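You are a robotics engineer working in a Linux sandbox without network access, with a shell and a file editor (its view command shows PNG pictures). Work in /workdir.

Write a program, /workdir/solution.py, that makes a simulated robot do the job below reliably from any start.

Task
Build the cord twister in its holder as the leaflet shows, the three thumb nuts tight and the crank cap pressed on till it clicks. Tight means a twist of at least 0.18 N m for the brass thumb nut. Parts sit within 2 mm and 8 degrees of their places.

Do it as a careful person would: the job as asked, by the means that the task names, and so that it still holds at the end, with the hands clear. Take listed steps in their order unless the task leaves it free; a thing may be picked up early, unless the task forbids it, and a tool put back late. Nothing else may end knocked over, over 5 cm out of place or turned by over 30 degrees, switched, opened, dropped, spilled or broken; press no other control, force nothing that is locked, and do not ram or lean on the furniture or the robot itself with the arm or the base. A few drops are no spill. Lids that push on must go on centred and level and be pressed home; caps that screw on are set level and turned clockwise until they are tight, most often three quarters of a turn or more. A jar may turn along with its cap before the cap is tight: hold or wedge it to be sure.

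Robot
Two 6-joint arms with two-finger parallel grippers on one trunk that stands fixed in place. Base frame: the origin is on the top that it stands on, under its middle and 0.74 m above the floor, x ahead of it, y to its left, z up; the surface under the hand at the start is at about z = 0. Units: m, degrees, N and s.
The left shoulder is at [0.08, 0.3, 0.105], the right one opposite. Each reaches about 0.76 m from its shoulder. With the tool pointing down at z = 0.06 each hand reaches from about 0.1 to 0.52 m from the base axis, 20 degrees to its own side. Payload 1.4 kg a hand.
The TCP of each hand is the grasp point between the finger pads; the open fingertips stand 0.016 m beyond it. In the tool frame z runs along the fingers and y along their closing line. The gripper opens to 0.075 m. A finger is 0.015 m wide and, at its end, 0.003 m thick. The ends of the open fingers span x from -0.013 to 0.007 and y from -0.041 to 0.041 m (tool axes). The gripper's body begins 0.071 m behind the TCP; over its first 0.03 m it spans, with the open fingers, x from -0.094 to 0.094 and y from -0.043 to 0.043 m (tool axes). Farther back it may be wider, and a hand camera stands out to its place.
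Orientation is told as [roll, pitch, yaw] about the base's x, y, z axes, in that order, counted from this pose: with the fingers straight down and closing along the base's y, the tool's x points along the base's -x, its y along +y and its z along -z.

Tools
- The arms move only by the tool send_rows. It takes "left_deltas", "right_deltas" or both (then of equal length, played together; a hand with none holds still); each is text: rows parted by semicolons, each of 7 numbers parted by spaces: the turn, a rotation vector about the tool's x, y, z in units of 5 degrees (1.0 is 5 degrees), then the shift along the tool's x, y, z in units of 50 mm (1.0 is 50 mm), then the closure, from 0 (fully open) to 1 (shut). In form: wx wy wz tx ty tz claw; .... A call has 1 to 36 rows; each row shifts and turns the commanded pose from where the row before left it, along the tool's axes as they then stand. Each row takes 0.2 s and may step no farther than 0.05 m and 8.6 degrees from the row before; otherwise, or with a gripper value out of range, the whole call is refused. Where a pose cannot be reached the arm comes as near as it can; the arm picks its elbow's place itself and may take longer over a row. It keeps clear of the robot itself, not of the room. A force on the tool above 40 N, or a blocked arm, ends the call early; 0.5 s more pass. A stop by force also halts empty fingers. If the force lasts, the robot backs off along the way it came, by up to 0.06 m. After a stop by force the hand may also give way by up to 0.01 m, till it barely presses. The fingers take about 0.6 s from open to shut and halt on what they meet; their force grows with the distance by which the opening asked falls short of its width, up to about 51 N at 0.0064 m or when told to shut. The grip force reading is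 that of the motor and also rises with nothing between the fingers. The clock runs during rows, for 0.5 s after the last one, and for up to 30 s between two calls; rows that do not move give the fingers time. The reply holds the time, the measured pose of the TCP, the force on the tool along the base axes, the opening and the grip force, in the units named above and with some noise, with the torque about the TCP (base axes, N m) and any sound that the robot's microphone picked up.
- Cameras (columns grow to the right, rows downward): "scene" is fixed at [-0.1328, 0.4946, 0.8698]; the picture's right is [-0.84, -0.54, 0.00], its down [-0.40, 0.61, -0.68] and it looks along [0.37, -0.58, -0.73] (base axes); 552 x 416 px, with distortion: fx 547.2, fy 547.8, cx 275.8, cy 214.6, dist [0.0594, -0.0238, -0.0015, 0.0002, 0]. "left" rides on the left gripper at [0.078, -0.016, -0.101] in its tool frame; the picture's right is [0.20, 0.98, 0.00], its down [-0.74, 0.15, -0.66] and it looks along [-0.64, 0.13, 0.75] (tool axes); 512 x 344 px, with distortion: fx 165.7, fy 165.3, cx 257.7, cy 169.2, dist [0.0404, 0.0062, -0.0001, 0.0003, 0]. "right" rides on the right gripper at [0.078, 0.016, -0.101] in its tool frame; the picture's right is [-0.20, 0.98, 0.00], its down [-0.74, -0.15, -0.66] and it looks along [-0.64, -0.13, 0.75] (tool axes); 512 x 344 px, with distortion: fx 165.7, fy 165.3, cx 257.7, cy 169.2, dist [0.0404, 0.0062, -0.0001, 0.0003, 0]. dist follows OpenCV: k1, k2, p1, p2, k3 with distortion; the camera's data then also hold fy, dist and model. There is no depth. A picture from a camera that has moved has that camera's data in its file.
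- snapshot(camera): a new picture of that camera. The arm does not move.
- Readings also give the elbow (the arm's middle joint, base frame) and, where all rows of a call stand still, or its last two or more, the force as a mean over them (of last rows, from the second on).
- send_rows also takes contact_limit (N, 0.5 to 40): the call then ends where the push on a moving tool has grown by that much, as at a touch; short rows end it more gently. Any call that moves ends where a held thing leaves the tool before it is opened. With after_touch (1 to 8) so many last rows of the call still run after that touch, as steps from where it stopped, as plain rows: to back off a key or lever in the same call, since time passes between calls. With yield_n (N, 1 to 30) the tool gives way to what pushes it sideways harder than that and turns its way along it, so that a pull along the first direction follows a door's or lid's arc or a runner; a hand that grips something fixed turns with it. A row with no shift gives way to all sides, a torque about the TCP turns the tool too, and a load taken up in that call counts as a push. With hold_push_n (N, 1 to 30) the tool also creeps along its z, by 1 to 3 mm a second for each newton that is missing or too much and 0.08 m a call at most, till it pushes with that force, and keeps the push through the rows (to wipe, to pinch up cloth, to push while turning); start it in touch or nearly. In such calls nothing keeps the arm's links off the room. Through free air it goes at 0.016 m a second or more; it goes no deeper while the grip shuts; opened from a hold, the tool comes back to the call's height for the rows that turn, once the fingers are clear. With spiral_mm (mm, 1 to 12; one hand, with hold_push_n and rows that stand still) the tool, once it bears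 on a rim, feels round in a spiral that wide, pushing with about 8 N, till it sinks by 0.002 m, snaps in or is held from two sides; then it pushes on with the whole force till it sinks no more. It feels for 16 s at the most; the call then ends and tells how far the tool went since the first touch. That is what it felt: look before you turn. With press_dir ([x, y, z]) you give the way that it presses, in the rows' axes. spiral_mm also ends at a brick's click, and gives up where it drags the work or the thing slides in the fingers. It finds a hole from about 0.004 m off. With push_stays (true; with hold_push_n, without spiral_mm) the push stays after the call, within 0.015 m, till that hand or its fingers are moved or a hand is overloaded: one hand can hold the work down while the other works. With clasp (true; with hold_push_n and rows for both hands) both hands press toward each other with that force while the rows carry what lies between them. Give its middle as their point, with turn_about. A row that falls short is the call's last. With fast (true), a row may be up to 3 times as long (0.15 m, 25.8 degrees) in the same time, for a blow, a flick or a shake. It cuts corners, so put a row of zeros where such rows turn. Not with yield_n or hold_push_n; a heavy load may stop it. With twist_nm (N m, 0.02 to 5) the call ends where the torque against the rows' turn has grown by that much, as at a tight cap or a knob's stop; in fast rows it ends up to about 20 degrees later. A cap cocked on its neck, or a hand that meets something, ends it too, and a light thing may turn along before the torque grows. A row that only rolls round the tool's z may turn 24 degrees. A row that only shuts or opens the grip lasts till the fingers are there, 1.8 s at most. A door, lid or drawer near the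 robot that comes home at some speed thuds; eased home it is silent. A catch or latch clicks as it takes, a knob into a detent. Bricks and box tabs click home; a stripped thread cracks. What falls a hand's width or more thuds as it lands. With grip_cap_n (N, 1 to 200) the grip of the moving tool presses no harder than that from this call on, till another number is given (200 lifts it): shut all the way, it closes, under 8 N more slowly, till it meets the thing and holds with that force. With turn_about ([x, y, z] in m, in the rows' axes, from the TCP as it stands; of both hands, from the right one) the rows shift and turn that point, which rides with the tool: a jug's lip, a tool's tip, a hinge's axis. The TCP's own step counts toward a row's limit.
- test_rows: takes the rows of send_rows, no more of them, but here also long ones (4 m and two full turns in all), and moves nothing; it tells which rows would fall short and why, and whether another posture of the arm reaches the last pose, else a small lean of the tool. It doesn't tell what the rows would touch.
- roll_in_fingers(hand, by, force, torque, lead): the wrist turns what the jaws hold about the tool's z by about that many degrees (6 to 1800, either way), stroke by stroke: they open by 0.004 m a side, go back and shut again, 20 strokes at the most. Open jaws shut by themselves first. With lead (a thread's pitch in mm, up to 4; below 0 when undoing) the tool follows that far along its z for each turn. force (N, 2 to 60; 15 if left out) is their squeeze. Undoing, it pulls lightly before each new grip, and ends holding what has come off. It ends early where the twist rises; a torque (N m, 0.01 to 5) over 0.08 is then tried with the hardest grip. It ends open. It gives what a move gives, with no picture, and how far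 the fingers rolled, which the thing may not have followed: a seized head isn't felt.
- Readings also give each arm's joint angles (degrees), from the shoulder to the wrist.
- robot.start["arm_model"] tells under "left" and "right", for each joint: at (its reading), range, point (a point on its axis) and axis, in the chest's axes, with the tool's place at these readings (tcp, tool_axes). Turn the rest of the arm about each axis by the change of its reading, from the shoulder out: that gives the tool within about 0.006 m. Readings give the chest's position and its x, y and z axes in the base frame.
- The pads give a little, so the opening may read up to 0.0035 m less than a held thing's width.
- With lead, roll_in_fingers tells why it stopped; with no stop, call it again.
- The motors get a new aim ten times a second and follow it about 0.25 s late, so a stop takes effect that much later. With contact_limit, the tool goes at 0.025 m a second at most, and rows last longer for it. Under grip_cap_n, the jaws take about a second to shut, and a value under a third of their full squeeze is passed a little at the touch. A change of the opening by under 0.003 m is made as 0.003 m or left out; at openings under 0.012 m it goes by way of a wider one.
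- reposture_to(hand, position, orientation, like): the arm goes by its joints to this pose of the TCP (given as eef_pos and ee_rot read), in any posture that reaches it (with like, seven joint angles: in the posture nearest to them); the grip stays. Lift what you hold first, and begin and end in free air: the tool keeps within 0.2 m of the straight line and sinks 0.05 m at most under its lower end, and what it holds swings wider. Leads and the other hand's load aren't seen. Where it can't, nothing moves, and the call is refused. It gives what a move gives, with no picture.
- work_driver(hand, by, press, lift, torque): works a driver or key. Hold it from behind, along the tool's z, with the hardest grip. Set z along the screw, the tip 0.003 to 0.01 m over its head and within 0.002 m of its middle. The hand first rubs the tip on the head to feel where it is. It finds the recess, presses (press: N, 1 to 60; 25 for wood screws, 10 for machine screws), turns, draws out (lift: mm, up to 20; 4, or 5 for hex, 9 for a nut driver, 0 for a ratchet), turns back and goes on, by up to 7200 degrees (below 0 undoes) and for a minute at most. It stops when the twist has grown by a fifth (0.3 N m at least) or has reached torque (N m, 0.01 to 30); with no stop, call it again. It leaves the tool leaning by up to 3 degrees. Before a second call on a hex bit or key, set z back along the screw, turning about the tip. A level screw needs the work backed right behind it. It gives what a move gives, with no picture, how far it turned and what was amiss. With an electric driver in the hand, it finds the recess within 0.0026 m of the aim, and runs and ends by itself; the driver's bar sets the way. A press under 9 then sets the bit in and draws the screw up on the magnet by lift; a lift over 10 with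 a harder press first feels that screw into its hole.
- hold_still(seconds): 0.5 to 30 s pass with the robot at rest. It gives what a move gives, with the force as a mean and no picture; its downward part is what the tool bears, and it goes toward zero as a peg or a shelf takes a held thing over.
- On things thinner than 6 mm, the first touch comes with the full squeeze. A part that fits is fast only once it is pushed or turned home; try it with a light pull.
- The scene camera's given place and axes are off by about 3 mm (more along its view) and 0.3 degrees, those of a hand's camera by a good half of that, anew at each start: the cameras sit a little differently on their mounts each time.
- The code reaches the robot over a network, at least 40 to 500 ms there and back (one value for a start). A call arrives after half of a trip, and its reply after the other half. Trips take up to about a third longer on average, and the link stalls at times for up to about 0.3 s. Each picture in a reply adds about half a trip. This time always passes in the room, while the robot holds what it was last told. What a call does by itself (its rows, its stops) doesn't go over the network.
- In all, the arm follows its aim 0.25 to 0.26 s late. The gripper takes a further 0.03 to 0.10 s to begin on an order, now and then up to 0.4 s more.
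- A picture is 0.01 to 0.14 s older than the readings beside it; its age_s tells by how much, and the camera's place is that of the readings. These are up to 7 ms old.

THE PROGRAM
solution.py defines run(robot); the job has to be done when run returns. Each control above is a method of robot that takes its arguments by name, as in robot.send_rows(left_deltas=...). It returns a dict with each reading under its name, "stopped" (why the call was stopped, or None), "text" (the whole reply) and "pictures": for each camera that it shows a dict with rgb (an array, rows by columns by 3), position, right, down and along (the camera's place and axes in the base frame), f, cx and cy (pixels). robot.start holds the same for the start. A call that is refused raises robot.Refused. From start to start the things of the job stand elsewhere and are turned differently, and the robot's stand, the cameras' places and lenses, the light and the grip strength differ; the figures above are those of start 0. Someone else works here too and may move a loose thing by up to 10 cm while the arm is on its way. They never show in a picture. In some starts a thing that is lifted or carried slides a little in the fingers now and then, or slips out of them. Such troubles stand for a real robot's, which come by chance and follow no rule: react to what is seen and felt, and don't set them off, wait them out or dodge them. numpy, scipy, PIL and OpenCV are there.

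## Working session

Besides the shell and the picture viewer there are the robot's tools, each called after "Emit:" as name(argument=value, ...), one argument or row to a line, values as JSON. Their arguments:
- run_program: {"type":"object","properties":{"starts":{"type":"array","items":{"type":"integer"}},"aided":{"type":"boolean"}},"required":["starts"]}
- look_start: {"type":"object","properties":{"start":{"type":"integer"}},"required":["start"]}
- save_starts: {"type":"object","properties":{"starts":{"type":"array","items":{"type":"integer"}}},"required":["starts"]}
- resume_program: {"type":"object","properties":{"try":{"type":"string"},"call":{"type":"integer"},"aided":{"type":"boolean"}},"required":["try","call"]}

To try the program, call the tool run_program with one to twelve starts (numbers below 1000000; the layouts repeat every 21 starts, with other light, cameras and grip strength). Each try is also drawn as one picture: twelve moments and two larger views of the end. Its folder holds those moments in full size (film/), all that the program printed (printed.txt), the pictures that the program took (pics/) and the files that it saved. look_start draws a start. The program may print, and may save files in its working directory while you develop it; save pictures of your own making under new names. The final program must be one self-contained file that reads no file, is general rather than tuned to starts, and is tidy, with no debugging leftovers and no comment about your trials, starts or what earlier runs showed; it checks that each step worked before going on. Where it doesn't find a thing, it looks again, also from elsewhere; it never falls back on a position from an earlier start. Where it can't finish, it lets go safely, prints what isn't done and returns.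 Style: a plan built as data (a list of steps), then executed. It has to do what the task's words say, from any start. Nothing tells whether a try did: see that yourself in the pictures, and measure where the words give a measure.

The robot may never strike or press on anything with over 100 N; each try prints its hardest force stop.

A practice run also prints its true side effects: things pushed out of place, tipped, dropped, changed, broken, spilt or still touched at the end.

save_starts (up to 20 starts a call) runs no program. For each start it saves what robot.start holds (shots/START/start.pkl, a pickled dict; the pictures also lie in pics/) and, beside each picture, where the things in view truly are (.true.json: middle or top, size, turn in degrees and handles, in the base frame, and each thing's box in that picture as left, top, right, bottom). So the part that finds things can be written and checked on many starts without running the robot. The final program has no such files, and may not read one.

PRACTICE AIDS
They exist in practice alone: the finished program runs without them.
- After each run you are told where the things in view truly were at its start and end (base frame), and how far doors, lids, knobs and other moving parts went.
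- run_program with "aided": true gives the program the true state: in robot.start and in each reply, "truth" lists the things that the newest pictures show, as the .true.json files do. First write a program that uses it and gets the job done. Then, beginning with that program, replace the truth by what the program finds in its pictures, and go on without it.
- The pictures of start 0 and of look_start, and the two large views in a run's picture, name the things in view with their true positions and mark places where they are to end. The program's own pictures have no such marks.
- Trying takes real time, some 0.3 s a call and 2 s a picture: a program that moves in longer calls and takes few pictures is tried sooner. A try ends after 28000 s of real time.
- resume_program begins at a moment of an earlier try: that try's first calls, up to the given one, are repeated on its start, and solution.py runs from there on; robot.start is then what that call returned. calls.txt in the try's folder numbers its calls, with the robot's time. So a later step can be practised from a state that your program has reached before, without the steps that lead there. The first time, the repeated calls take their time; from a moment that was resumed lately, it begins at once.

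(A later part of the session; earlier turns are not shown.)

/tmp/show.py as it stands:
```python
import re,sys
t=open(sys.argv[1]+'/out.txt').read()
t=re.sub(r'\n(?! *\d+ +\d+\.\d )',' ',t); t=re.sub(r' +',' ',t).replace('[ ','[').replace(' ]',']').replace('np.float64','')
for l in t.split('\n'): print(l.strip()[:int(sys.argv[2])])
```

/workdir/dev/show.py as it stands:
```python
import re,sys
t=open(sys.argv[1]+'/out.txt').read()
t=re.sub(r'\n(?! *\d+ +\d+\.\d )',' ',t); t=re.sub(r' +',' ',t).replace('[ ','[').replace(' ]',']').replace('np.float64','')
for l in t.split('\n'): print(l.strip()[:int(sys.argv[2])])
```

```bash
cd /workdir; cat src/m_bench.py; cat src/k_plan.py | head -140
```

```text
# ---------------------------------------------------------------- the bench

SURVEY = {
    "right": ((-14, -24, 116, 80, 8, 46), (-26, 10, 88, 78, -10, 100), (-66, -24, 116, 72, 8, 98),
              (22, -2, 106, 48, -6, 110), (46, 30, 64, 78, -14, 112), (56, -26, 116, 72, 2, -56),
              (46, 34, 52, 80, 8, -12), (-24, -8, 118, 82, 34, -74), (-58, 38, 58, 70, 40, -80),
              (-40, 24, 74, 78, 20, -90), (-8, 16, 76, 80, -4, -112), (-22, 14, 80, 82, -4, -50),
              (-4, -18, 112, 78, -8, -40)),
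    "left": ((-70, 46, 34, 82, 6, -82), (-64, -32, 120, 70, 2, 62), (-34, 10, 84, 82, 10, 114),
             (-28, 40, 56, 76, -42, 108), (-56, -20, 112, 74, -2, 24), (-30, 8, 88, 74, -4, -18),
             (-40, -8, 106, 74, 10, -58), (-28, 14, 84, 70, 16, -104), (-34, 4, 102, 40, 10, -108),
             (-52, 38, 58, 76, 32, -114), (-80, 24, 68, 82, 0, -94))}


SURE, LIKELY, FAINT = 0.64, 0.47, 0.3
TOPPLING = 112  # degrees of tilt at which an upended bush or pinion is let go so that it settles on its side


class Bench:
    """The two arms and all that is known of what stands on the table."""

    def __init__(self, robot):
        self.arms = [Arm(robot, side) for side in ("right", "left")]
        self.random = np.random.default_rng(0)
        self.origin, self.paddle, self.rack = WORLD, None, None
        self.room, self.supports, self.parts, self.views = [], [TABLE], [], []
        self.failed_grasps, self.last_seen = [], []

    def other(self, arm):
        return self.arms[arm is self.arms[0]]

    @property
    def free_arms(self):
        return [arm for arm in self.arms if not arm.held]

    def loose(self, kind=None):
        return [part for part in self.parts if not part.seated and part.kind in ((kind,) if kind else KINDS)]

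    def missing(self):
        """The kinds of which too few parts have been recognised well."""
        return [kind for kind in KINDS if sum(part.kind is kind and part.score >= LIKELY for part in self.parts) < kind.count]

    def solids(self, without=None):
        """All that stands on the table, with the arms that hold something; without a given part and the arm that holds it."""
        things = [part.solids for part in self.parts if part is not without]
        things += [arm.solids() for arm in self.arms if arm.held and arm.held is not without]
        return np.array(sum(things, self.room + self.supports))

    def obstacles(self, arm):
        """What an arm must keep clear of; while parts are missing, also the space that they might take."""
        unknown = [block(WORLD, (0, 900), (-900, 900), (0, 45))] if self.missing() else []
        if DRIVE in self.missing() or PINION in self.missing():
            unknown.append(block(self.origin, (-200, 200), (80, 480), (0, 90)))
        return np.array([*self.solids(arm.held), *unknown])

    def park(self, arm):
        if not arm.held and arm.effort(arm.parked) > 0.15:
            arm.travel(arm.parked, np.r_[self.obstacles(arm), self.other(arm).solids()])

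    def go(self, arm, q, load=None, rest=1):
        """Moves an arm to joint positions, with the other one out of its way."""
        self.park(self.other(arm))
        arm.travel(q, np.r_[self.obstacles(arm), self.other(arm).solids()], load, rest)

    def look(self, arm):
        view = arm.look()
        view.arm_solids = np.array(self.other(arm).solids())
        return view

    def look_at(self, target, distance, elevations, unlike=(), along=None, arms=None, part=None):
        """Takes a picture of a point, or of a part there: from a side other than those of the given views, or along an axis."""
        choices, hiding = [], self.solids(part)[signed_distance(self.solids(part), target) > 3 * MM]
        for arm in arms or self.free_arms:
            q, eyes = arm.viewpoints(target, (distance, distance + 0.09), elevations)
            sights = unit(eyes - target)
            cost = 0.25 * arm.effort(q) + 8 * norm(eyes - target) + 0.6 * (arm.effort(arm.parked) < 0.1)
            cost += sum(3 * ramp(angle_between(sights, view.eye - target), 70 * DEG, 0) ** 2 for view in unlike)
            cost += 0 if along is None else 5 * (1 - np.abs(sights @ along))
            solids = self.obstacles(arm)
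            for some in np.array_split(np.argsort(cost), 1 + len(cost) // 32):
                clear = [k for k in some[arm.clearance(q[some], solids) > 14 * MM] if in_sight(hiding, eyes[k], target[None], 6 * MM)[0]]
                if clear:
                    choices.append((cost[clear[0]], arm, q[clear[0]]))
                    break
        if not choices:
            return []
        _, arm, q = min(choices, key=lambda choice: choice[0])
        self.go(arm, q, rest=2)
        return [self.look(arm)]

    def look_around(self, target, distance, *elevations):
        """Takes pictures of a point from different sides, one for each range of elevations."""
        views = []
        for some in elevations:
            views += self.look_at(target, distance, some, views)
        return views

    def survey(self):
        """Looks over the table with both hands, finds the paddle and the boards, and learns where the arms truly are."""
        for arm in self.arms:
            arm.follow([arm.q - (0, 14 * DEG, 0, 0, 0, 0), arm.parked])
        for arm in self.arms:
            for q in np.radians(SURVEY[arm.side]):
                arm.follow([q], rest=2)
                self.views.append(self.look(arm))
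            arm.follow([arm.parked])
        self.find_origin()
        for arm in self.arms:
            close = []
            for elevations in ((55, 85), (35, 55), (25, 40), (45, 70), (25, 45)):
                close += self.look_at(place(self.origin, DECK * MM * UP), 0.11, elevations, close, arms=[arm])
            self.views += close
        self.anchor(Survey(self.arms, self.views), (2, 1.5, 1, 0.7, 0.6, 0.5, 0.4))
        self.find_boards()

    def find_origin(self):
        survey = Survey(self.arms, self.views)
        survey.adjust((8, 6, 4, 3, 2, 1.5, 1, 0.7))
        self.origin, match = find_paddle(self.views)
        if match < 0.5:
            raise Unfinished("the paddle was not found in its holder")
        survey.carry(pose(position=-self.origin[2, 3] * UP))
        self.origin[2, 3] = 0
        for tolerances in ((3, 2, 2), (1.5, 1), (1, 0.7)):
            self.anchor(survey, tolerances)
        self.lay_out()

    def lay_out(self):
        self.room = room_solids(self.origin, find_leaflet(self.views, self.origin))
        self.supports = [TABLE] + holder_solids(self.origin)

    def anchor(self, survey, tolerances):
        """Ties the views to the paddle's edges, then turns the whole solution so that the arms' feet are where they belong."""
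        solids = PADDLE.solids(self.origin)
        survey.adjust(tolerances, lambda view, tolerance: paddle_equations(view, self.origin, solids, tolerance))
        right, left = (arm.foot + arm.errors[6:9] for arm in self.arms)
        motion = pose(position=BASE_X * EX) @ inverse(flat_pose(*(right + left)[:2] / 2, math.atan2(right[0] - left[0], left[1] - right[1])))
        survey.carry(motion)
        self.origin = motion @ self.origin
        self.paddle = Part(PADDLE, self.origin, seated=True)
        self.parts = [self.paddle]

    def find_boards(self):
        """Learns each camera's colour cast from the grey table, and finds the loose boards beside the holder."""
        ground = level_grid((0.12, 0.2), (-0.35, 0.2), 6 * MM).reshape(-1, 3)
        for arm in self.arms:
            shown = [(view, view.project(ground[view.local(ground)[:, 2] > 0])) for view in self.views if view.arm is arm]
            colours = np.concatenate([sample(view.rgb, pixels[view.shows(pixels)]) for view, pixels in shown])
            arm.tint = np.median(colours / colours[:, 1:2].clip(1), 0)
        self.lay_out()
        for kind in (TRAY, RACK):
            views = nearest_views(self.views, place(self.origin, kind.heart + 0.06 * UP), self.solids(), 12)
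            self.rack = fit_edges(kind, self.origin, views, self.solids(), (8, 8, 6, 4, 3, 2, 1.5, 1), spread((20, 20, 0.05), (0.05, 0.05, 8)))[0]
            self.supports += kind.solids(self.rack)

    def admit(self, part):
        """Takes a found part into stock, unless it is known already or there are enough better ones of its kind."""
        alike = [other for other in self.parts if other.kind.lead.colour == part.kind.lead.colour]
        if part.score > FAINT and all(signed_distance(other.solids, part.heart).min() > MM for other in alike):
            self.parts.append(part)
            if sum(other.kind is part.kind for other in self.parts) > part.kind.count:
                self.parts.remove(min(self.loose(part.kind), key=lambda other: other.score))

    def search(self, views):
        """Finds missing parts in some views, and looks closely at the doubtful finds."""
        def wanted():
            return {kind.lead.colour for kind in self.missing()}

        bearers = self.supports + [solid for part in self.parts if part.seated for solid in part.solids]
        leads = colour_leads(views, lying_places(self.origin, self.solids(), bearers), sorted(wanted()), self.solids()) if wanted() else []
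        for vote, colour, point in leads:
            if colour in wanted() and vote > 0.2 and all(signed_distance(part.solids, point).min() > 4 * MM for part in self.parts):
                self.admit(identify(colour, point, views, self.solids()))
        for part in sorted(self.loose(), key=lambda part: part.heart[1]):
            if part.score < LIKELY and part in self.parts and not part.inspected:
                self.inspect(part, views)

    def inspect(self, part, views=()):
        """Looks at a part from close by and recognises it anew. Gives what was found, if anything."""
        close, found = [], part
        for heights in (((55, 88), (30, 55)), ((25, 45), (40, 70))):
            for elevations in heights:
                along = found.frame[:3, 2] if found.kind is CAP and elevations is heights[0] else None
                elevations = elevations if along is None else (25, 88)
                close += self.look_at(part.heart, 0.09 + 1.2 * part.kind.size, elevations, close, along, part=part)
            found = identify(part.kind.lead.colour, part.heart, [*close, *views], self.solids(part))
            if found.score > SURE or found.score < FAINT / 2:
                break
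        self.parts.remove(part)
        found.inspected = True
        if found.score > (FAINT + LIKELY) / 2:
            self.admit(found)
        if part.kind in self.missing() and part.score >= LIKELY:
            self.last_seen.append(part.heart)
        return found if found in self.parts else None

    def seek_near(self):
        """Looks for parts around the places from which they have gone."""
        for place_seen in self.last_seen[:]:
            self.last_seen.pop(0)
            if self.missing():
                self.search(self.look_around(place_seen * (1, 1, 0) + 0.09 * UP, 0.15, (65, 88), (45, 88), (45, 88), (35, 70)))

    def seek(self, kinds):
        """Looks for missing parts all over the table, first where it has been seen least."""
        spots = list(place(self.origin, level_grid((-0.22, 0.24), (-0.3, 0.31), 0.15, 20 * MM)).reshape(-1, 3))
        while spots and set(kinds) & set(self.missing()):
            seen = [sum(norm(view.eye - spot) ** -2 for view in nearest_views(self.views, spot, self.solids(), 4)) for spot in spots]
            self.search(self.look_around(spots.pop(np.argmin(seen)), 0.17, *[(35, 85)] * 3))

    def resting_places(self, part, more_tilts=(), count=260):
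        """Frames in which a part could be put down: on free table or, if small, on the rack's high step."""
        kind, random, solids = part.kind, self.random, self.solids(part)
        upended = [180] + [TOPPLING] * 2 * (kind in (BUSH, PINION)) if part.frame[2, 2] < -0.7 else []
        tilts = [tilt for tilt in kind.rests if tilt < 180] + upended + [90] * (90 in kind.rests) + list(more_tilts)
        turns = axis_turn(2, random.uniform(0, 2 * math.pi, count)) @ axis_turn(1, np.radians(random.choice(tilts, count)))
        spots = place(self.origin, random.uniform((-0.22, -0.28, 0), (-0.13, 0.32, 0), (count, 3)))
        if kind.size < 0.02:
            spots[::3] = place(self.rack, random.choice(RACK_SPOTS, len(spots[::3])) * MM)
        frames = pose(turns, spots - turns @ kind.middle)
        frames[:, 2, 3] += spots[:, 2] - place(frames, kind.points)[..., 2].min(1)
        around = signed_distance(solids, place(frames, kind.middle))
        around[signed_distance(solids, spots - MM * UP) < 0] = np.inf
        return frames[around.min(1) > kind.size + 12 * MM]


# ---------------------------------------------------------------- choosing a grasp

APPROACH = 35 * MM
LET_GO = 6 * MM
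SPARE_OPENINGS = np.array([14, 8, 5]) * MM
RELAY_RISE = 15 * MM
NUT_OPENING = 36 * MM


@dataclass
class Move:
    """How one arm takes a part and where it brings it. The ways are offsets from the tool's poses."""

    arm: Arm
    part: Part
    grip: Grip
    hand: np.ndarray
    cost: float
    start: np.ndarray
    opening: float
    way_in: np.ndarray
    way_up: np.ndarray
    goal: np.ndarray
    way_out: np.ndarray


def spins(count):
    return pose(axis_turn(2, np.arange(count) * 2 * math.pi / count))


@functools.lru_cache(maxsize=None)
def pinches(kind):
    """Ways to pinch a kind of part: the tool in its frame, the grips, and costs. Round parts are pinched along their y."""
    found = []
    for grip in kind.grips:
        leans = np.arange(-180, 180, 7.5) if kind.round else np.arange(-90, 91, 15) if grip.dislike > 3 else np.arange(-45, 46, 7.5)
        heights = np.linspace(*grip.z, 3 + int(np.ptp(grip.z) / 16))
        lean, height, depth = (column.ravel() for column in np.meshgrid(np.radians(leans), heights, (5, 9, 12, 14)))
        rotations = axis_turn(1, lean) @ TOOL_DOWN
        hands = pose(rotations, (height[:, None] * UP - rotations[..., 2] * depth[:, None]) * MM)
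        x, _, z = np.moveaxis(place(inverse(hands), np.linspace(*grip.z, 40)[:, None] * UP * MM), -1, 0) / MM
        contact = ((z < 15) & (z > -8) & (x < 5.5) & (x > -5 - (16 - z) / 3)).mean(1) * np.ptp(grip.z)
        costs = grip.dislike + 0.3 * ramp(contact, 14, 7) + 3 * ramp(contact, 6, 3) ** 2
        if grip.lean is not None:
            costs += np.abs(lean / DEG - grip.lean) / 8
        for spin in spins(1 if kind.round else 2 if grip.flat else 18):
            spun = shifted(spin @ hands, grip.x * MM * EX)
            good = (contact > 3) & (hand_cloud(round(grip.width + 3), 1).clearance(spun, kind.solids(WORLD)) > 0.9 * MM)
            found.append((spun[good], np.full(good.sum(), grip), costs[good]))
    return joined(found)


def like_frames(kind, frame, count=24):
    """All frames in which a part would look as it does in this one."""
    if not kind.round:
        return frame[None]
    axis = frame[:3, 2]
    level = unit(np.cross(UP, axis) + 1e-6 * unit(np.cross(axis, frame[:3, 0])))
    frames = pose(np.stack([np.cross(level, axis), level, axis], 1), frame[:3, 3]) @ spins(count)
    return np.concatenate([frames, frames @ pose(TOOL_DOWN, kind.height * UP)]) if kind.either_way_up else frames


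def tightness(room):
    """The cost of passing something closely."""
    return np.where(room > 0.6 * MM, 4 * ramp(room, 3.5 * MM, 0.6 * MM) ** 2 + 0.5 * ramp(room, 8 * MM, 0), np.inf)


def awkwardness(arm, tools):
    """The cost of tool poses for an arm: leaning, stretching, nearing the joints' limits, and a flat line of sight."""
    q = arm.joints(tools)
    slack = arm.slack(q)
    cost = (1.5 * ramp(slack, 9 * DEG, 2 * DEG) ** 2 + ramp(q[..., 2], 65 * DEG, 25 * DEG) + 0.2 * ramp(np.abs(q[..., 4]), 0, 60 * DEG)
            + 0.6 * (1 + tools[..., 2, 2]) + 2 * ramp(tools[..., 2, :3] @ arm.told_mount[:3, 3], 85 * MM, 10 * MM))
    return np.where(slack > 2 * DEG, cost, np.inf)


def clearest_way(arm, tool, ways, solids, opening, load=None):
    """Of straight ways from a tool pose, the one of least cost, and that cost."""
    shares = np.array([0.15, 0.3, 0.5, 0.75, 1])[:, None]
    q = arm.joints(shifted(tool, np.array(ways)[:, None] * shares))
    room = arm.clearance(np.nan_to_num(q), solids, opening).reshape(len(ways), -1)
    costs = tightness(room.min(1)) + 2 * ramp(room[:, -1], 12 * MM, 0) + np.where(arm.slack(q).min(1) > DEG, 0, np.inf)
    if load:
        room = load.clearance(shifted(tool, np.array([0 * UP, *ways])[:, None] * shares), solids).reshape(-1, len(shares))
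        costs += 3 * ramp(room[1:].min(1), min(room[0, 0], 0), min(room[0, 0], 0) - 3 * MM) + ramp(room[1:, -1], 8 * MM, 0)
    return ways[costs.argmin()], costs.min()


class Holds:
    """The costs for an arm of each pinch at each of some frames: to take a part there or, given a rise, to bring it there.

    The costs start as lower bounds. Only the promising ones are checked, first for room, then for ways in and out.
    """

    def __init__(self, arm, kind, frames, solids, rise=None, sweep=0, choices=None):
        self.arm, self.kind, self.frames, self.solids, self.rise = arm, kind, frames, solids, rise
        self.hands, self.grips, costs = choices or pinches(kind)
        tilts = frames[:, 2] @ self.hands
        corners = np.concatenate([corners.reshape(-1, 3) for corners, _ in hand_pieces(0.02, arm.sign)])
        self.over_table = tightness((tilts[..., :3] @ corners.T).min(-1) + tilts[..., 3])
        pinch, frame = np.nonzero((tilts[..., 2] < -0.3) & (self.over_table < np.inf))
        tools = frames[frame] @ self.hands[pinch]
        own = awkwardness(arm, tools)
        own = own / 2 + costs[pinch] if rise is None else np.maximum(own, awkwardness(arm, shifted(tools, rise * UP)))
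        if sweep:
            turns = pose(axis_turn(2, np.outer((1, -1), np.linspace(0, sweep, 5))))[:, :, None]
            own = np.maximum(own, awkwardness(arm, shifted(frames[frame] @ turns @ self.hands[pinch], rise * UP / 2)).max(1).min(0))
        self.costs = np.full(tilts.shape[:2], np.inf)
        self.costs[pinch, frame] = own + self.over_table[pinch, frame]
        self.openings, self.ways = np.zeros(self.costs.shape), {}

    def shun(self, failures):
        """Makes tool poses near those of failed grasps dearer."""
        for failed in failures:
            near = inverse(failed) @ self.frames @ self.hands[:, None]
            self.costs += 2.5 * (norm(near[..., :3, 3]) < 25 * MM) * (np.trace(near[..., :3, :3], axis1=-2, axis2=-1) > 2.8)

    def check_room(self, pinch, frame):
        q = self.arm.joints(self.frames[frame] @ self.hands[pinch])
        openings = self.grips[pinch[0]].width * MM + (SPARE_OPENINGS if self.rise is None else np.array([LET_GO]))
        costs = np.array([tightness(self.arm.clearance(q, self.solids, opening)) + extra for opening, extra in zip(openings, (0, 0.6, 2))])
        self.costs[pinch, frame] += costs.min(0) - self.over_table[pinch, frame]
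        self.openings[pinch, frame] = openings[costs.argmin(0)]

    def check_ways(self, pinch, frame):
        arm, tool, width = self.arm, self.frames[frame] @ self.hands[pinch], self.grips[pinch].width * MM
        backs = [APPROACH * unit(share * UP - (1 - share) * tool[:3, 2]) for share in (0, 0.5, 1)]
        with_part = np.concatenate([self.solids, self.kind.solids(self.frames[frame])])
        empty, first = clearest_way(arm, tool, backs + [0.6 * way for way in backs], with_part, self.openings[pinch, frame])
        if self.rise is None:
            load, lifts = Cloud(place(inverse(self.hands[pinch]), self.kind.points)), [0.7 * way for way in backs[::-1]]
            sunk = self.kind.points[signed_distance(self.solids, place(self.frames[frame], self.kind.points)).min(1) < -2.5 * MM]
            if len(sunk) and self.frames[frame][2, 2] > 0.9:
                lifts = [(sunk[:, 2].max() + 20 * MM) * UP]
            laden, second = clearest_way(arm, tool, lifts, self.solids, width, load)
        else:
            laden, second = clearest_way(arm, tool, [self.rise * UP], self.solids, width)
            second = max(second, tightness(arm.clearance(arm.joints(tool), self.solids, width)[0]))
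```

```bash
cd /workdir; for r in 105 107 108 112 113 117 119 120 121 123 124 125; do echo "== $r"; python dev/show.py runs/047_start$r 200 | grep -E "TROUBLE|FAILED|FILLED|EMPTY|Stopped" | cut -c1-200; done
```

```text
== 105
228 703.0 EMPTY
234 718.3 FILLED False ov0.08 0.09432192848564222 [0.8 -1.1 0.1]
374 947.2 TROUBLE pinion 2: poked
380 961.1 FILLED True ov0.81 0.6039699035939958 [-2.4 1.2 0.2]
449 1074.0 TROUBLE drive gear: the fingers missed a drive gear
488 1143.2 EMPTY
494 1161.5 FILLED False ov0.07 0.07996486671925862 [0.3 -0.2 1.8]
634 1344.1 EMPTY
640 1358.6 FILLED False ov0.00 0.04308725964930427 [0. 0.8 0.2]
720 1469.8 TROUBLE thumb nut 3 on its stud: poked
726 1483.6 FILLED True ov0.91 0.7561355977814554 [-0.3 -0.2 0.3]
1092 2184.7 TROUBLE crank cap: a crank cap did not find its seat
1102 2201.3 FILLED False ov0.08 0.060302218593801804 [-202.8 89. -122.]
1114 2236.0 TROUBLE crank cap: a crank cap was not seen where it had been
== 107
102 251.7 EMPTY
108 267.2 FILLED False ov0.08 0.08990419728547407 [0.7 0.8 0.3]
277 565.7 TROUBLE pinion 3: a pinion spindle was not seen in its seat
283 584.9 FILLED True ov0.82 0.5493903769557429 [-0.4 -0.7 0.3]
368 727.8 TROUBLE spacer 1: poked
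374 743.6 FILLED True ov0.66 0.5316581815465509 [0.4 -0.3 1.3]
374 743.6 EMPTY
380 761.0 FILLED False ov0.03 0.06710422361366081 [0.3 -0.5 0.2]
445 858.1 TROUBLE cover: the fingers missed a gear cover
529 980.0 TROUBLE cover: a gear cover stuck 18 mm over its seat
545 1011.0 FILLED False ov0.00 0.16541439724460033 [-0.7 0.1 0.5]
625 1122.2 TROUBLE cover: a gear cover stuck 18 mm over its seat
641 1152.7 FILLED False ov0.00 0.1598781512088182 [0.4 0.5 -1.5]
718 1259.7 TROUBLE cover: a gear cover stuck 18 mm over its seat
734 1293.0 FILLED False ov0.00 0.12925806296575185 [0.3 -0.5 -1.8]
813 1402.5 TROUBLE cover: a gear cover stuck 18 mm over its seat
829 1434.5 FILLED False ov0.00 0.14320159309086258 [-0.2 -0.5 1.]
917 1564.6 TROUBLE cover: a gear cover stuck 18 mm over its seat
933 1601.7 FILLED False ov0.01 0.15797202079364453 [-0.9 0.6 0.1]
1014 1715.5 TROUBLE cover: a gear cover stuck 18 mm over its seat
1030 1746.3 FILLED False ov0.01 0.18011210731081675 [-1.2 0.2 0.3]
1112 1863.0 TROUBLE cover: a gear cover stuck 18 mm over its seat
1112 1863.0 FAILED it went wrong too often
== 108
155 354.6 TROUBLE bush 2: poked
161 370.7 FILLED True ov0.90 0.5763683380361324 [0.6 0.1 -1.1]
208 444.8 EMPTY
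214 458.6 FILLED False ov0.01 0.11042445275997678 [0.8 -0.2 5.3]
307 609.8 EMPTY
313 624.9 FILLED False ov0.00 0.10353862544567281 [0. 0.5 3.8]
458 840.6 EMPTY
464 856.1 FILLED False ov0.03 0.07079795893725536 [0.5 0.1 1.3]
674 1223.1 TROUBLE thumb nut 1 on its stud: poked
680 1238.0 FILLED True ov0.89 0.6807053880730191 [-0.2 0.6 0.1]
705 1269.5 TROUBLE thumb nut 2 on its stud: poked
711 1284.8 FILLED True ov0.90 0.6659493358912894 [0.1 0.8 -0.6]
== 112
191 528.6 TROUBLE bush 1: poked
197 541.6 FILLED True ov0.91 0.732795962184036 [0.9 -0.1 -0.3]
221 579.2 TROUBLE bush 2: poked
228 598.1 FILLED True ov0.92 0.6526452472246792 [-0.5 0.3 -0.8]
486 1049.6 TROUBLE spacer 2: poked
492 1063.2 FILLED True ov0.76 0.6334066502548973 [-0.2 -0.5 0.1]
492 1063.2 EMPTY
498 1077.7 FILLED False ov0.01 0.06939983255893405 [-0.6 0.1 -0.9]
671 1330.2 EMPTY
677 1344.2 FILLED False ov0.00 0.04629144720584389 [0.5 1.8 -1.6]
866 1735.4 EMPTY
872 1746.9 FILLED False ov0.00 0.14855427131401502 [-0.6 1.3 1.5]
908 1809.7 TROUBLE crank: poked
914 1819.6 FILLED True ov0.73 0.6479375692293511 [-0.4 -0.5 0.7]
== 113
160 426.7 TROUBLE paddle in its holder: the paddle did not sink into its holder
180 475.5 EMPTY
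186 489.7 FILLED False ov0.08 0.12194220176275397 [0.7 0.6 -0.2]
413 864.7 TROUBLE pinion 3: poked
419 881.2 FILLED True ov0.76 0.5393261370218698 [-3.3 0.6 1.5]
471 960.2 TROUBLE drive gear: poked
477 974.3 FILLED True ov0.82 0.5471173170290798 [-0.7 1.2 -0.2]
477 974.3 EMPTY
483 987.5 FILLED False ov0.00 0.08187116091925843 [-0.5 -0.2 -0.6]
514 1033.5 TROUBLE spacer 1: poked
520 1048.0 FILLED True ov0.64 0.42902357522779433 [-0. -0.1 0.2]
823 1527.3 TROUBLE thumb nut 2 tight: the right arm was stopped in row 2 (right hand): the held thing left the tool
961 1778.0 TROUBLE crank: poked
967 1789.8 FILLED True ov0.75 0.565849945954979 [-0.4 -0.4 0.1]
== 117
165 370.4 TROUBLE bush 1: poked
171 382.0 FILLED True ov0.91 0.6550612726088543 [0.6 0.3 -1.]
171 382.0 EMPTY
177 398.3 FILLED False ov0.02 0.06547047759093216 [0.1 0. 1.4]
200 430.6 EMPTY
206 448.5 FILLED False ov0.05 0.10924091038473889 [0.4 -0. 0.5]
229 478.6 TROUBLE bush 3: poked
235 493.9 FILLED True ov0.89 0.6916022963731366 [0. -0.5 -0.6]
274 571.2 TROUBLE pinion 1: poked
280 582.4 FILLED True ov0.77 0.5658377954043293 [-0. 1.4 0.2]
498 924.6 EMPTY
504 942.7 FILLED False ov0.07 0.09423012811494905 [0.3 0.1 2.5]
532 981.1 EMPTY
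538 997.1 FILLED False ov0.02 0.145738718723481 [-1.1 -0.1 0.3]
618 1079.6 EMPTY
624 1090.5 FILLED False ov0.00 0.03142359850829293 [0.2 -0.6 -0.8]
649 1118.0 TROUBLE thumb nut 2 on its stud: poked
655 1128.5 FILLED True ov0.90 0.6780384180096575 [-0.4 0.2 0.9]
830 1506.2 EMPTY
836 1515.5 FILLED False ov0.00 0.12306587902519484 [-0.8 -0. 2.5]
916 1664.3 TROUBLE crank: poked
922 1676.8 FILLED False ov0.55 0.36391976659559755 [-1.2 -2.1 0.8]
== 119
177 422.9 TROUBLE bush 3: poked
183 438.1 FILLED True ov0.90 0.7271037170280722 [-0.4 -0.3 -0.7]
341 722.9 TROUBLE pinion 2: poked
347 735.1 FILLED True ov0.81 0.5248175456790465 [-0. 1.6 0.7]
468 963.0 TROUBLE pinion 3: a pinion spindle did not find its seat
484 1001.3 FILLED False ov0.01 0.12290977816039707 [1.7 2.1 2.7]
552 1117.3 TROUBLE drive gear: poked
558 1133.2 FILLED True ov0.87 0.5904869761787777 [-0.1 0.5 -0.7]
628 1251.3 TROUBLE spacer 3: a spacer was not seen where it had been
960 1883.9 EMPTY
966 1895.9 FILLED False ov0.00 0.16043858690501664 [-1.2 1.8 1.7]
== 120
165 408.7 TROUBLE bush 1: poked
171 420.5 FILLED True ov0.92 0.6797849829677874 [0.8 0.2 -0.7]
196 460.0 TROUBLE bush 2: poked
202 475.9 FILLED True ov0.90 0.732696892030505 [0.3 0.2 -0.4]
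305 648.0 EMPTY
311 666.0 FILLED False ov0.00 0.10218335385422866 [0.5 -0.4 2.9]
459 924.3 TROUBLE spacer 1: a spacer was not seen where it had been
608 1146.3 TROUBLE cover: poked
614 1162.5 FILLED True ov0.92 0.30752099589168447 [-0.6 -0. 0.8]
641 1198.6 TROUBLE thumb nut 1 on its stud: poked
647 1213.7 FILLED True ov0.89 0.7136878457229249 [-0.8 0.2 -0.2]
715 1363.4 TROUBLE thumb nut 3 on its stud: a brass thumb nut cannot be reached where it lies
715 1363.4 TROUBLE thumb nut 3 on its stud: a brass thumb nut cannot be reached where it lies
715 1363.4 TROUBLE thumb nut 3 on its stud: a brass thumb nut cannot be reached where it lies
715 1363.4 TROUBLE thumb nut 3 on its stud: a brass thumb nut cannot be reached where it lies
715 1363.4 TROUBLE thumb nut 3 on its stud: a brass thumb nut cannot be reached where it lies
715 1363.4 TROUBLE thumb nut 3 on its stud: a brass thumb nut cannot be reached where it lies
715 1363.4 TROUBLE thumb nut 3 on its stud: a brass thumb nut cannot be reached where it lies
715 1363.4 TROUBLE thumb nut 3 on its stud: a brass thumb nut cannot be reached where it lies
715 1363.4 FAILED it went wrong too often
== 121
222 517.1 TROUBLE bush 2: poked
228 531.4 FILLED True ov0.90 0.7161378427967388 [-0.3 0.2 -0.5]
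292 647.6 TROUBLE pinion 1: the fingers missed a pinion spindle
393 835.0 TROUBLE pinion 3: a pinion spindle has slid too far in the fingers
409 870.1 FILLED False ov0.00 0.11529380447789729 [0.9 -0.2 3.7]
421 891.9 TROUBLE pinion 3: a pinion spindle has slid too far in the fingers
437 922.0 FILLED False ov0.11 0.12315709333654362 [-1.8 -1.2 3.4]
516 1042.7 EMPTY
522 1060.1 FILLED False ov0.03 0.08148577241052302 [-0.2 1.1 2.]
550 1105.8 TROUBLE spacer 1: poked
556 1118.8 FILLED True ov0.77 0.6588631433288245 [-0. -0.3 0.2]
556 1118.8 EMPTY
562 1133.0 FILLED False ov0.03 0.07767554758835352 [-0.2 -0.3 0.2]
714 1344.4 TROUBLE thumb nut 2 on its stud: the right arm was stopped in row 5 (right hand): the held thing left the tool
769 1423.7 TROUBLE thumb nut 3 on its stud: a brass thumb nut was not seen in its seat
775 1438.8 FILLED False ov0.51 0.21828635667422622 [0.5 -0.5 -0.7]
812 1509.4 TROUBLE thumb nut 3 on its stud: a brass thumb nut has slid too far in the fingers
828 1540.2 FILLED False ov0.00 0.02602255068446668 [0.4 0.5 0.4]
840 1560.8 TROUBLE thumb nut 3 on its stud: a brass thumb nut has slid too far in the fingers
856 1589.7 FILLED False ov0.00 0.02802052797204614 [-0.7 -0.2 -0.]
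865 1607.5 TROUBLE thumb nut 3 on its stud: a brass thumb nut has slid too far in the fingers
881 1635.4 FILLED False ov0.00 0.02061496306488635 [-0.1 -0.3 0.6]
892 1653.0 TROUBLE thumb nut 3 on its stud: a brass thumb nut has slid too far in the fingers
908 1682.4 FILLED False ov0.00 0.04349168653747607 [0.5 1.9 2.]
919 1699.7 TROUBLE thumb nut 3 on its stud: the right arm was stopped in row 7 (right hand): the held thing left the tool
927 1714.9 FILLED False ov0.00 0.01829388351192237 [-0.6 1.2 1.7]
1025 1986.6 TROUBLE thumb nut 3 on its stud: the right arm was stopped in row 7 (right hand): the held thing left the tool
1033 2003.6 FILLED False ov0.00 0.03963659380265351 [0.4 0.6 1.7]
== 123
122 352.3 TROUBLE clear the holder: the fingers missed a pinion spindle
277 657.8 TROUBLE pinion 1: poked
284 680.9 FILLED True ov0.69 0.5151417429241623 [0. -0.3 1.3]
284 680.9 EMPTY
290 695.3 FILLED False ov0.02 0.11434957831690865 [0.9 0.9 4.1]
420 941.7 TROUBLE pinion 3: a pinion spindle did not find its seat
436 977.8 FILLED False ov0.06 0.13335714049478994 [-2. -1.5 1.8]
536 1169.3 EMPTY
543 1191.4 FILLED False ov0.05 0.09331853661521636 [1.2 -1.8 0.1]
622 1363.5 TROUBLE spacer 2: poked
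628 1378.4 FILLED True ov0.81 0.6774990712216165 [-0.3 -0.4 0.1]
1049 2904.9 FAILED too late
== 124
113 278.7 TROUBLE clear the holder: the right arm was stopped in row 5 (right hand): the held thing left the tool
252 519.4 TROUBLE bush 2: poked
258 534.5 FILLED True ov0.91 0.7059245780523796 [0.3 0.5 -0.5]
291 581.6 TROUBLE pinion 1: the left arm was out of reach
412 764.1 TROUBLE pinion 3: poked
418 775.8 FILLED True ov0.85 0.6455839173963603 [-0.5 -0.8 -0.2]
549 961.4 EMPTY
555 975.3 FILLED False ov0.02 0.13349643037560094 [-0.4 -0.7 -1.1]
603 1023.0 EMPTY
609 1037.8 FILLED False ov0.02 0.03319033703625522 [-0. -0.1 -0.7]
634 1066.2 EMPTY
640 1078.8 FILLED False ov0.00 0.04576610237777237 [-0.4 0.4 -0.2]
663 1105.4 EMPTY
669 1119.0 FILLED False ov0.00 0.026838946760483113 [-0.4 -1.4 0.8]
693 1153.0 TROUBLE thumb nut 3 on its stud: poked
699 1167.6 FILLED True ov0.90 0.7397835389498809 [0. 0.1 0.3]
900 1598.1 TROUBLE crank: the right arm was stopped in row 5 (right hand): the held thing left the tool
908 1616.2 FILLED False ov0.00 0.12397424472697129 [-0.9 -0.5 -1.3]
== 125
169 412.5 TROUBLE bush 1: a brass bush was not seen where it had been
226 505.1 TROUBLE bush 2: poked
232 519.4 FILLED True ov0.85 0.7154999382723168 [0.8 0.4 -0.5]
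387 782.2 TROUBLE pinion 1: a pinion spindle did not find its seat
403 811.3 FILLED False ov0.07 0.11033949814630192 [1.7 0.8 3.3]
546 1041.4 EMPTY
552 1060.5 FILLED False ov0.05 0.09346534365679257 [-0.2 -0.4 1.4]
719 1277.2 TROUBLE thumb nut 1 on its stud: poked
725 1288.0 FILLED True ov0.88 0.6970881529618235 [-0.4 -0.3 -1.]
750 1322.5 TROUBLE thumb nut 2 on its stud: poked
756 1334.6 FILLED True ov0.87 0.7626084506155691 [0.7 0.7 2.2]
1044 1918.7 TROUBLE crank cap: poked
1051 1941.0 FILLED True ov0.74 0.6823151611691991 [0.6 -1.1 0.2]
```

```bash
cd /workdir; python dev/show.py runs/047_start107 220 | awk '$1>=360 && $1<=560' | cut -c1-220 | head -120; ls runs/047_start107 | head -50
```

```text
364 723.1 miss [0.8 0.2 0.6] T[0.9 1.2 0.5] t0
368 727.8 confirm ov0.78 T[-0. 0. -0.1] t0
368 727.8 TROUBLE spacer 1: poked
374 743.6 FILLED True ov0.66 0.5316581815465509 [0.4 -0.3 1.3]
374 743.6 STEP s14 spacer 2 cpu113
374 743.6 EMPTY
380 761.0 FILLED False ov0.03 0.06710422361366081 [0.3 -0.5 0.2]
380 761.0 PLAN spacer[-172 -17 14] t0 s0.88 right c-0.1 g14 o28 [3. -0. 26.] leans 7 7 to [26 -45 59] t0 direct 0s
391 779.5 grasp ov0.68 open12.7 f54 [0.4 0.5 -0.1]
392 781.0 HOME h392
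394 784.8 measure [-0. 0.2 0.5 -0. -0.5 0.] sd [0.8 0.5 1.] off [-0. 1.4 -0.3] T[1.1 1.2 -0.6] t1 0s
396 786.7 miss [0.5 1. 55.1] T[0.5 0.8 -1.] t0
398 788.4 miss [0.4 -0.2 52.3] T[0.4 0.6 -0.8] t1
400 791.5 miss [-0.2 -0.4 37.3] T[1. 0.5 -0.8] t1
406 802.0 miss [0.2 -0.4 -0.8] T[1.2 0.5 -0.9] t1
410 806.4 confirm ov0.71 T[1. 1. -0.1] t0
410 806.4 STEP s15 spacer 3 cpu115
410 806.4 PLAN spacer[-35 -229 22] t0 s0.69 right c-0.1 g14 o28 [3. -0. 26.] leans 7 7 to [-52 0 59] t0 direct 0s
417 817.3 grasp ov0.78 open12.7 f54 [0.6 -0.4 -0.1]
418 819.1 HOME h418
420 822.6 measure [0. 0.2 0.2 -0. -0. 0.] sd [0.6 0.7 1.] off [0.5 0.1 0.3] T[0.4 0.4 -0.4] t1 0s
422 824.4 miss [1. 1.9 55.7] T[0.1 0.8 -0.4] t0
424 826.0 miss [-0.5 0.2 50.9] T[-0.4 0.2 -0.2] t0
426 829.1 miss [-0.7 -0.2 41.] T[0.5 0.9 -0.1] t1
432 839.7 miss [0.7 -0.1 -0.2] T[1.7 -0.1 -0.3] t0
436 844.2 confirm ov0.75 T[1. 0. -0.1] t0
436 844.2 STEP s16 cover cpu117
436 844.2 PLAN cover[95 -195 14] t0 s0.82 right c0.8 g22 o36 [3. -0. 26.] leans 14 14 to [0 0 87] t0 direct 0s
445 858.1 TROUBLE cover: the fingers missed a gear cover
451 869.5 inspect cover[95 -195 14] t0 s0.47 -> cover[80 -188 14] t0 s0.68 T[1.1 -1.7 -0.5] t0 2s
451 869.5 PLAN cover[80 -188 14] t0 s0.68 right c0.8 g22 o36 [3. -0. 26.] leans 14 14 to [0 0 87] t0 direct 0s
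459 883.1 grasp ov0.96 open20.8 f54 [-0.3 -0.1 -0.5]
460 884.7 HOME h460
462 888.5 measure [-0.8 0.3 -0.1 0.2 -0.2 -0.1] sd [0.1 0.1 0.2] off [1.5 -0.3 -0.] T[1. 1.1 -0.7] t0 0s
464 890.3 miss [0.6 0.3 52.5] T[0.7 0.4 -0.] t1
466 892.0 miss [-0.2 0.2 50.4] T[1. 0.3 -0.1] t1
468 893.6 miss [-0.1 0.4 46.4] T[1. 0.5 -0.1] t1
470 895.8 miss [-0.2 0.8 43.5] T[0.9 0.9 -0.] t1
472 897.9 miss [-0.5 0.5 38.5] T[0.6 0.6 -0.] t1
474 900.1 miss [-0.3 0.7 36.8] T[0.9 0.8 -0.7] t1
476 902.2 miss [-0.4 0.7 32.1] T[0.8 0.8 -0.4] t1
478 904.3 miss [-1.1 0.1 28.4] T[1.1 0.2 -0.1] t1
480 906.4 miss [-0.7 0.4 26.3] T[0.4 0.5 -0.2] t1
482 908.5 miss [-0.7 0.5 24.2] T[0.4 0.6 -0.3] t1
484 910.5 miss [-0.1 0.9 21.5] T[1. 1. -1.] t1
486 912.6 miss [0.5 1.4 18.8] T[0.6 0.4 -0.7] t0
488 914.7 miss [0.6 1.3 18.8] T[0.6 0.2 -0.7] t0
489 920.4 stir [13.3 3. 1.] [-0.3 0.3 18.1]
490 920.4 miss [0.3 -0. 18.4] T[0.4 1. -1.1] t0
491 925.8 stir [13.3 4. 2.] [0.6 -0.6 18.1]
492 925.8 miss [1.1 -1.1 18.2] T[1. 1. -1.3] t0
493 931.1 stir [13.3 5. 3.] [1.1 -1.6 18.]
494 931.1 miss [1.5 -2. 18.3] T[0.4 1.1 -1.2] t0
497 937.4 measure [-0. 0.1 -0. -0.3 0. 0.1] sd [0.1 0.1 0.2] off [1.5 -0. -0.1] T[1.3 1.1 -0.6] t1 0s
499 939.2 miss [0.2 0.1 53.1] T[1.3 1.3 -0.4] t1
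501 941.0 miss [0.2 0.2 49.6] T[1.3 0.3 0.1] t1
503 942.6 miss [0.4 0.6 46.9] T[0.6 0.7 -0.6] t1
505 944.7 miss [-0.2 0.3 41.8] T[1. 0.4 -0.7] t1
507 946.8 miss [0. 0.4 38.4] T[1.2 0.6 -0.1] t1
509 948.9 miss [0.7 0.9 35.2] T[0.8 1. -0.3] t1
511 951.0 miss [0.1 0.6 31.7] T[1.2 0.8 0.2] t1
513 953.1 miss [0. 0.5 28.4] T[1.1 0.7 -0.1] t1
515 955.2 miss [-0.9 -0.1 25.] T[0.2 1.1 -0.5] t1
517 957.3 miss [-0.5 0.4 22.2] T[0.7 0.5 -0.3] t1
519 959.4 miss [-0.7 0.2 20.2] T[0.5 0.3 -0.3] t1
521 961.5 miss [0.4 1. 18.9] T[0.5 1.1 -0.6] t0
523 963.5 miss [0.4 1. 18.5] T[0.5 1. -1.] t0
524 969.3 stir [13.4 3. 1.] [0.8 -0.8 18.2]
525 969.3 miss [0.5 -0. 18.2] T[0.5 1. -1.3] t0
526 974.6 stir [13.4 4. 2.] [-0. -0.8 18.]
527 974.6 miss [1. -1.5 18.4] T[1. 0.5 -1.1] t0
528 980.0 stir [13.4 5. 3.] [1.1 -0.2 18.3]
529 980.0 miss [1.1 -0.5 18.2] T[1.1 0.6 -1.3] t0
529 980.0 TROUBLE cover: a gear cover stuck 18 mm over its seat
533 990.3 measure [0.3 0. -0.5 -0.2 0.3 0.1] sd [0.1 0.2 0.2] off [0. -0. 0.] T[-2.2 1.2 1.9] t1 0s
539 997.9 laid cover[-206 136 5] t0 s0.75 True T[0.1 1. -0.6] t0
545 1011.0 FILLED False ov0.00 0.16541439724460033 [-0.7 0.1 0.5]
545 1011.0 PLAN cover[-206 136 5] t0 s0.75 right c0.8 g22 o36 [3. -0. 26.] leans 14 14 to [0 0 87] t0 direct 0s
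555 1025.6 grasp ov0.99 open20.8 f54 [-2. 0.4 0.1]
556 1027.4 HOME h556
558 1031.0 measure [-0.2 0.3 0.9 -0.1 -0.4 0.] sd [0.1 0.1 0.2] off [1.1 0.5 -0.1] T[1. 0.9 -0.5] t0 0s
560 1033.1 miss [-0.5 1.3 50.2] T[0.7 0.4 -0.3] t1
calls.pkl
calls.txt
film
film.png
h1043.pkl
h120.pkl
h145.pkl
h170.pkl
h214.pkl
h252.pkl
h317.pkl
h347.pkl
h392.pkl
h418.pkl
h460.pkl
h556.pkl
h651.pkl
h744.pkl
h842.pkl
h87.pkl
h943.pkl
last.pkl
out.txt
pics
pics.pkl
printed.txt
s0.pkl
s1.pkl
s10.pkl
s11.pkl
s12.pkl
s13.pkl
s14.pkl
s15.pkl
s16.pkl
s2.pkl
s3.pkl
s4.pkl
s5.pkl
s6.pkl
s7.pkl
s8.pkl
s9.pkl
shots.png
solution.py
views.pkl
```

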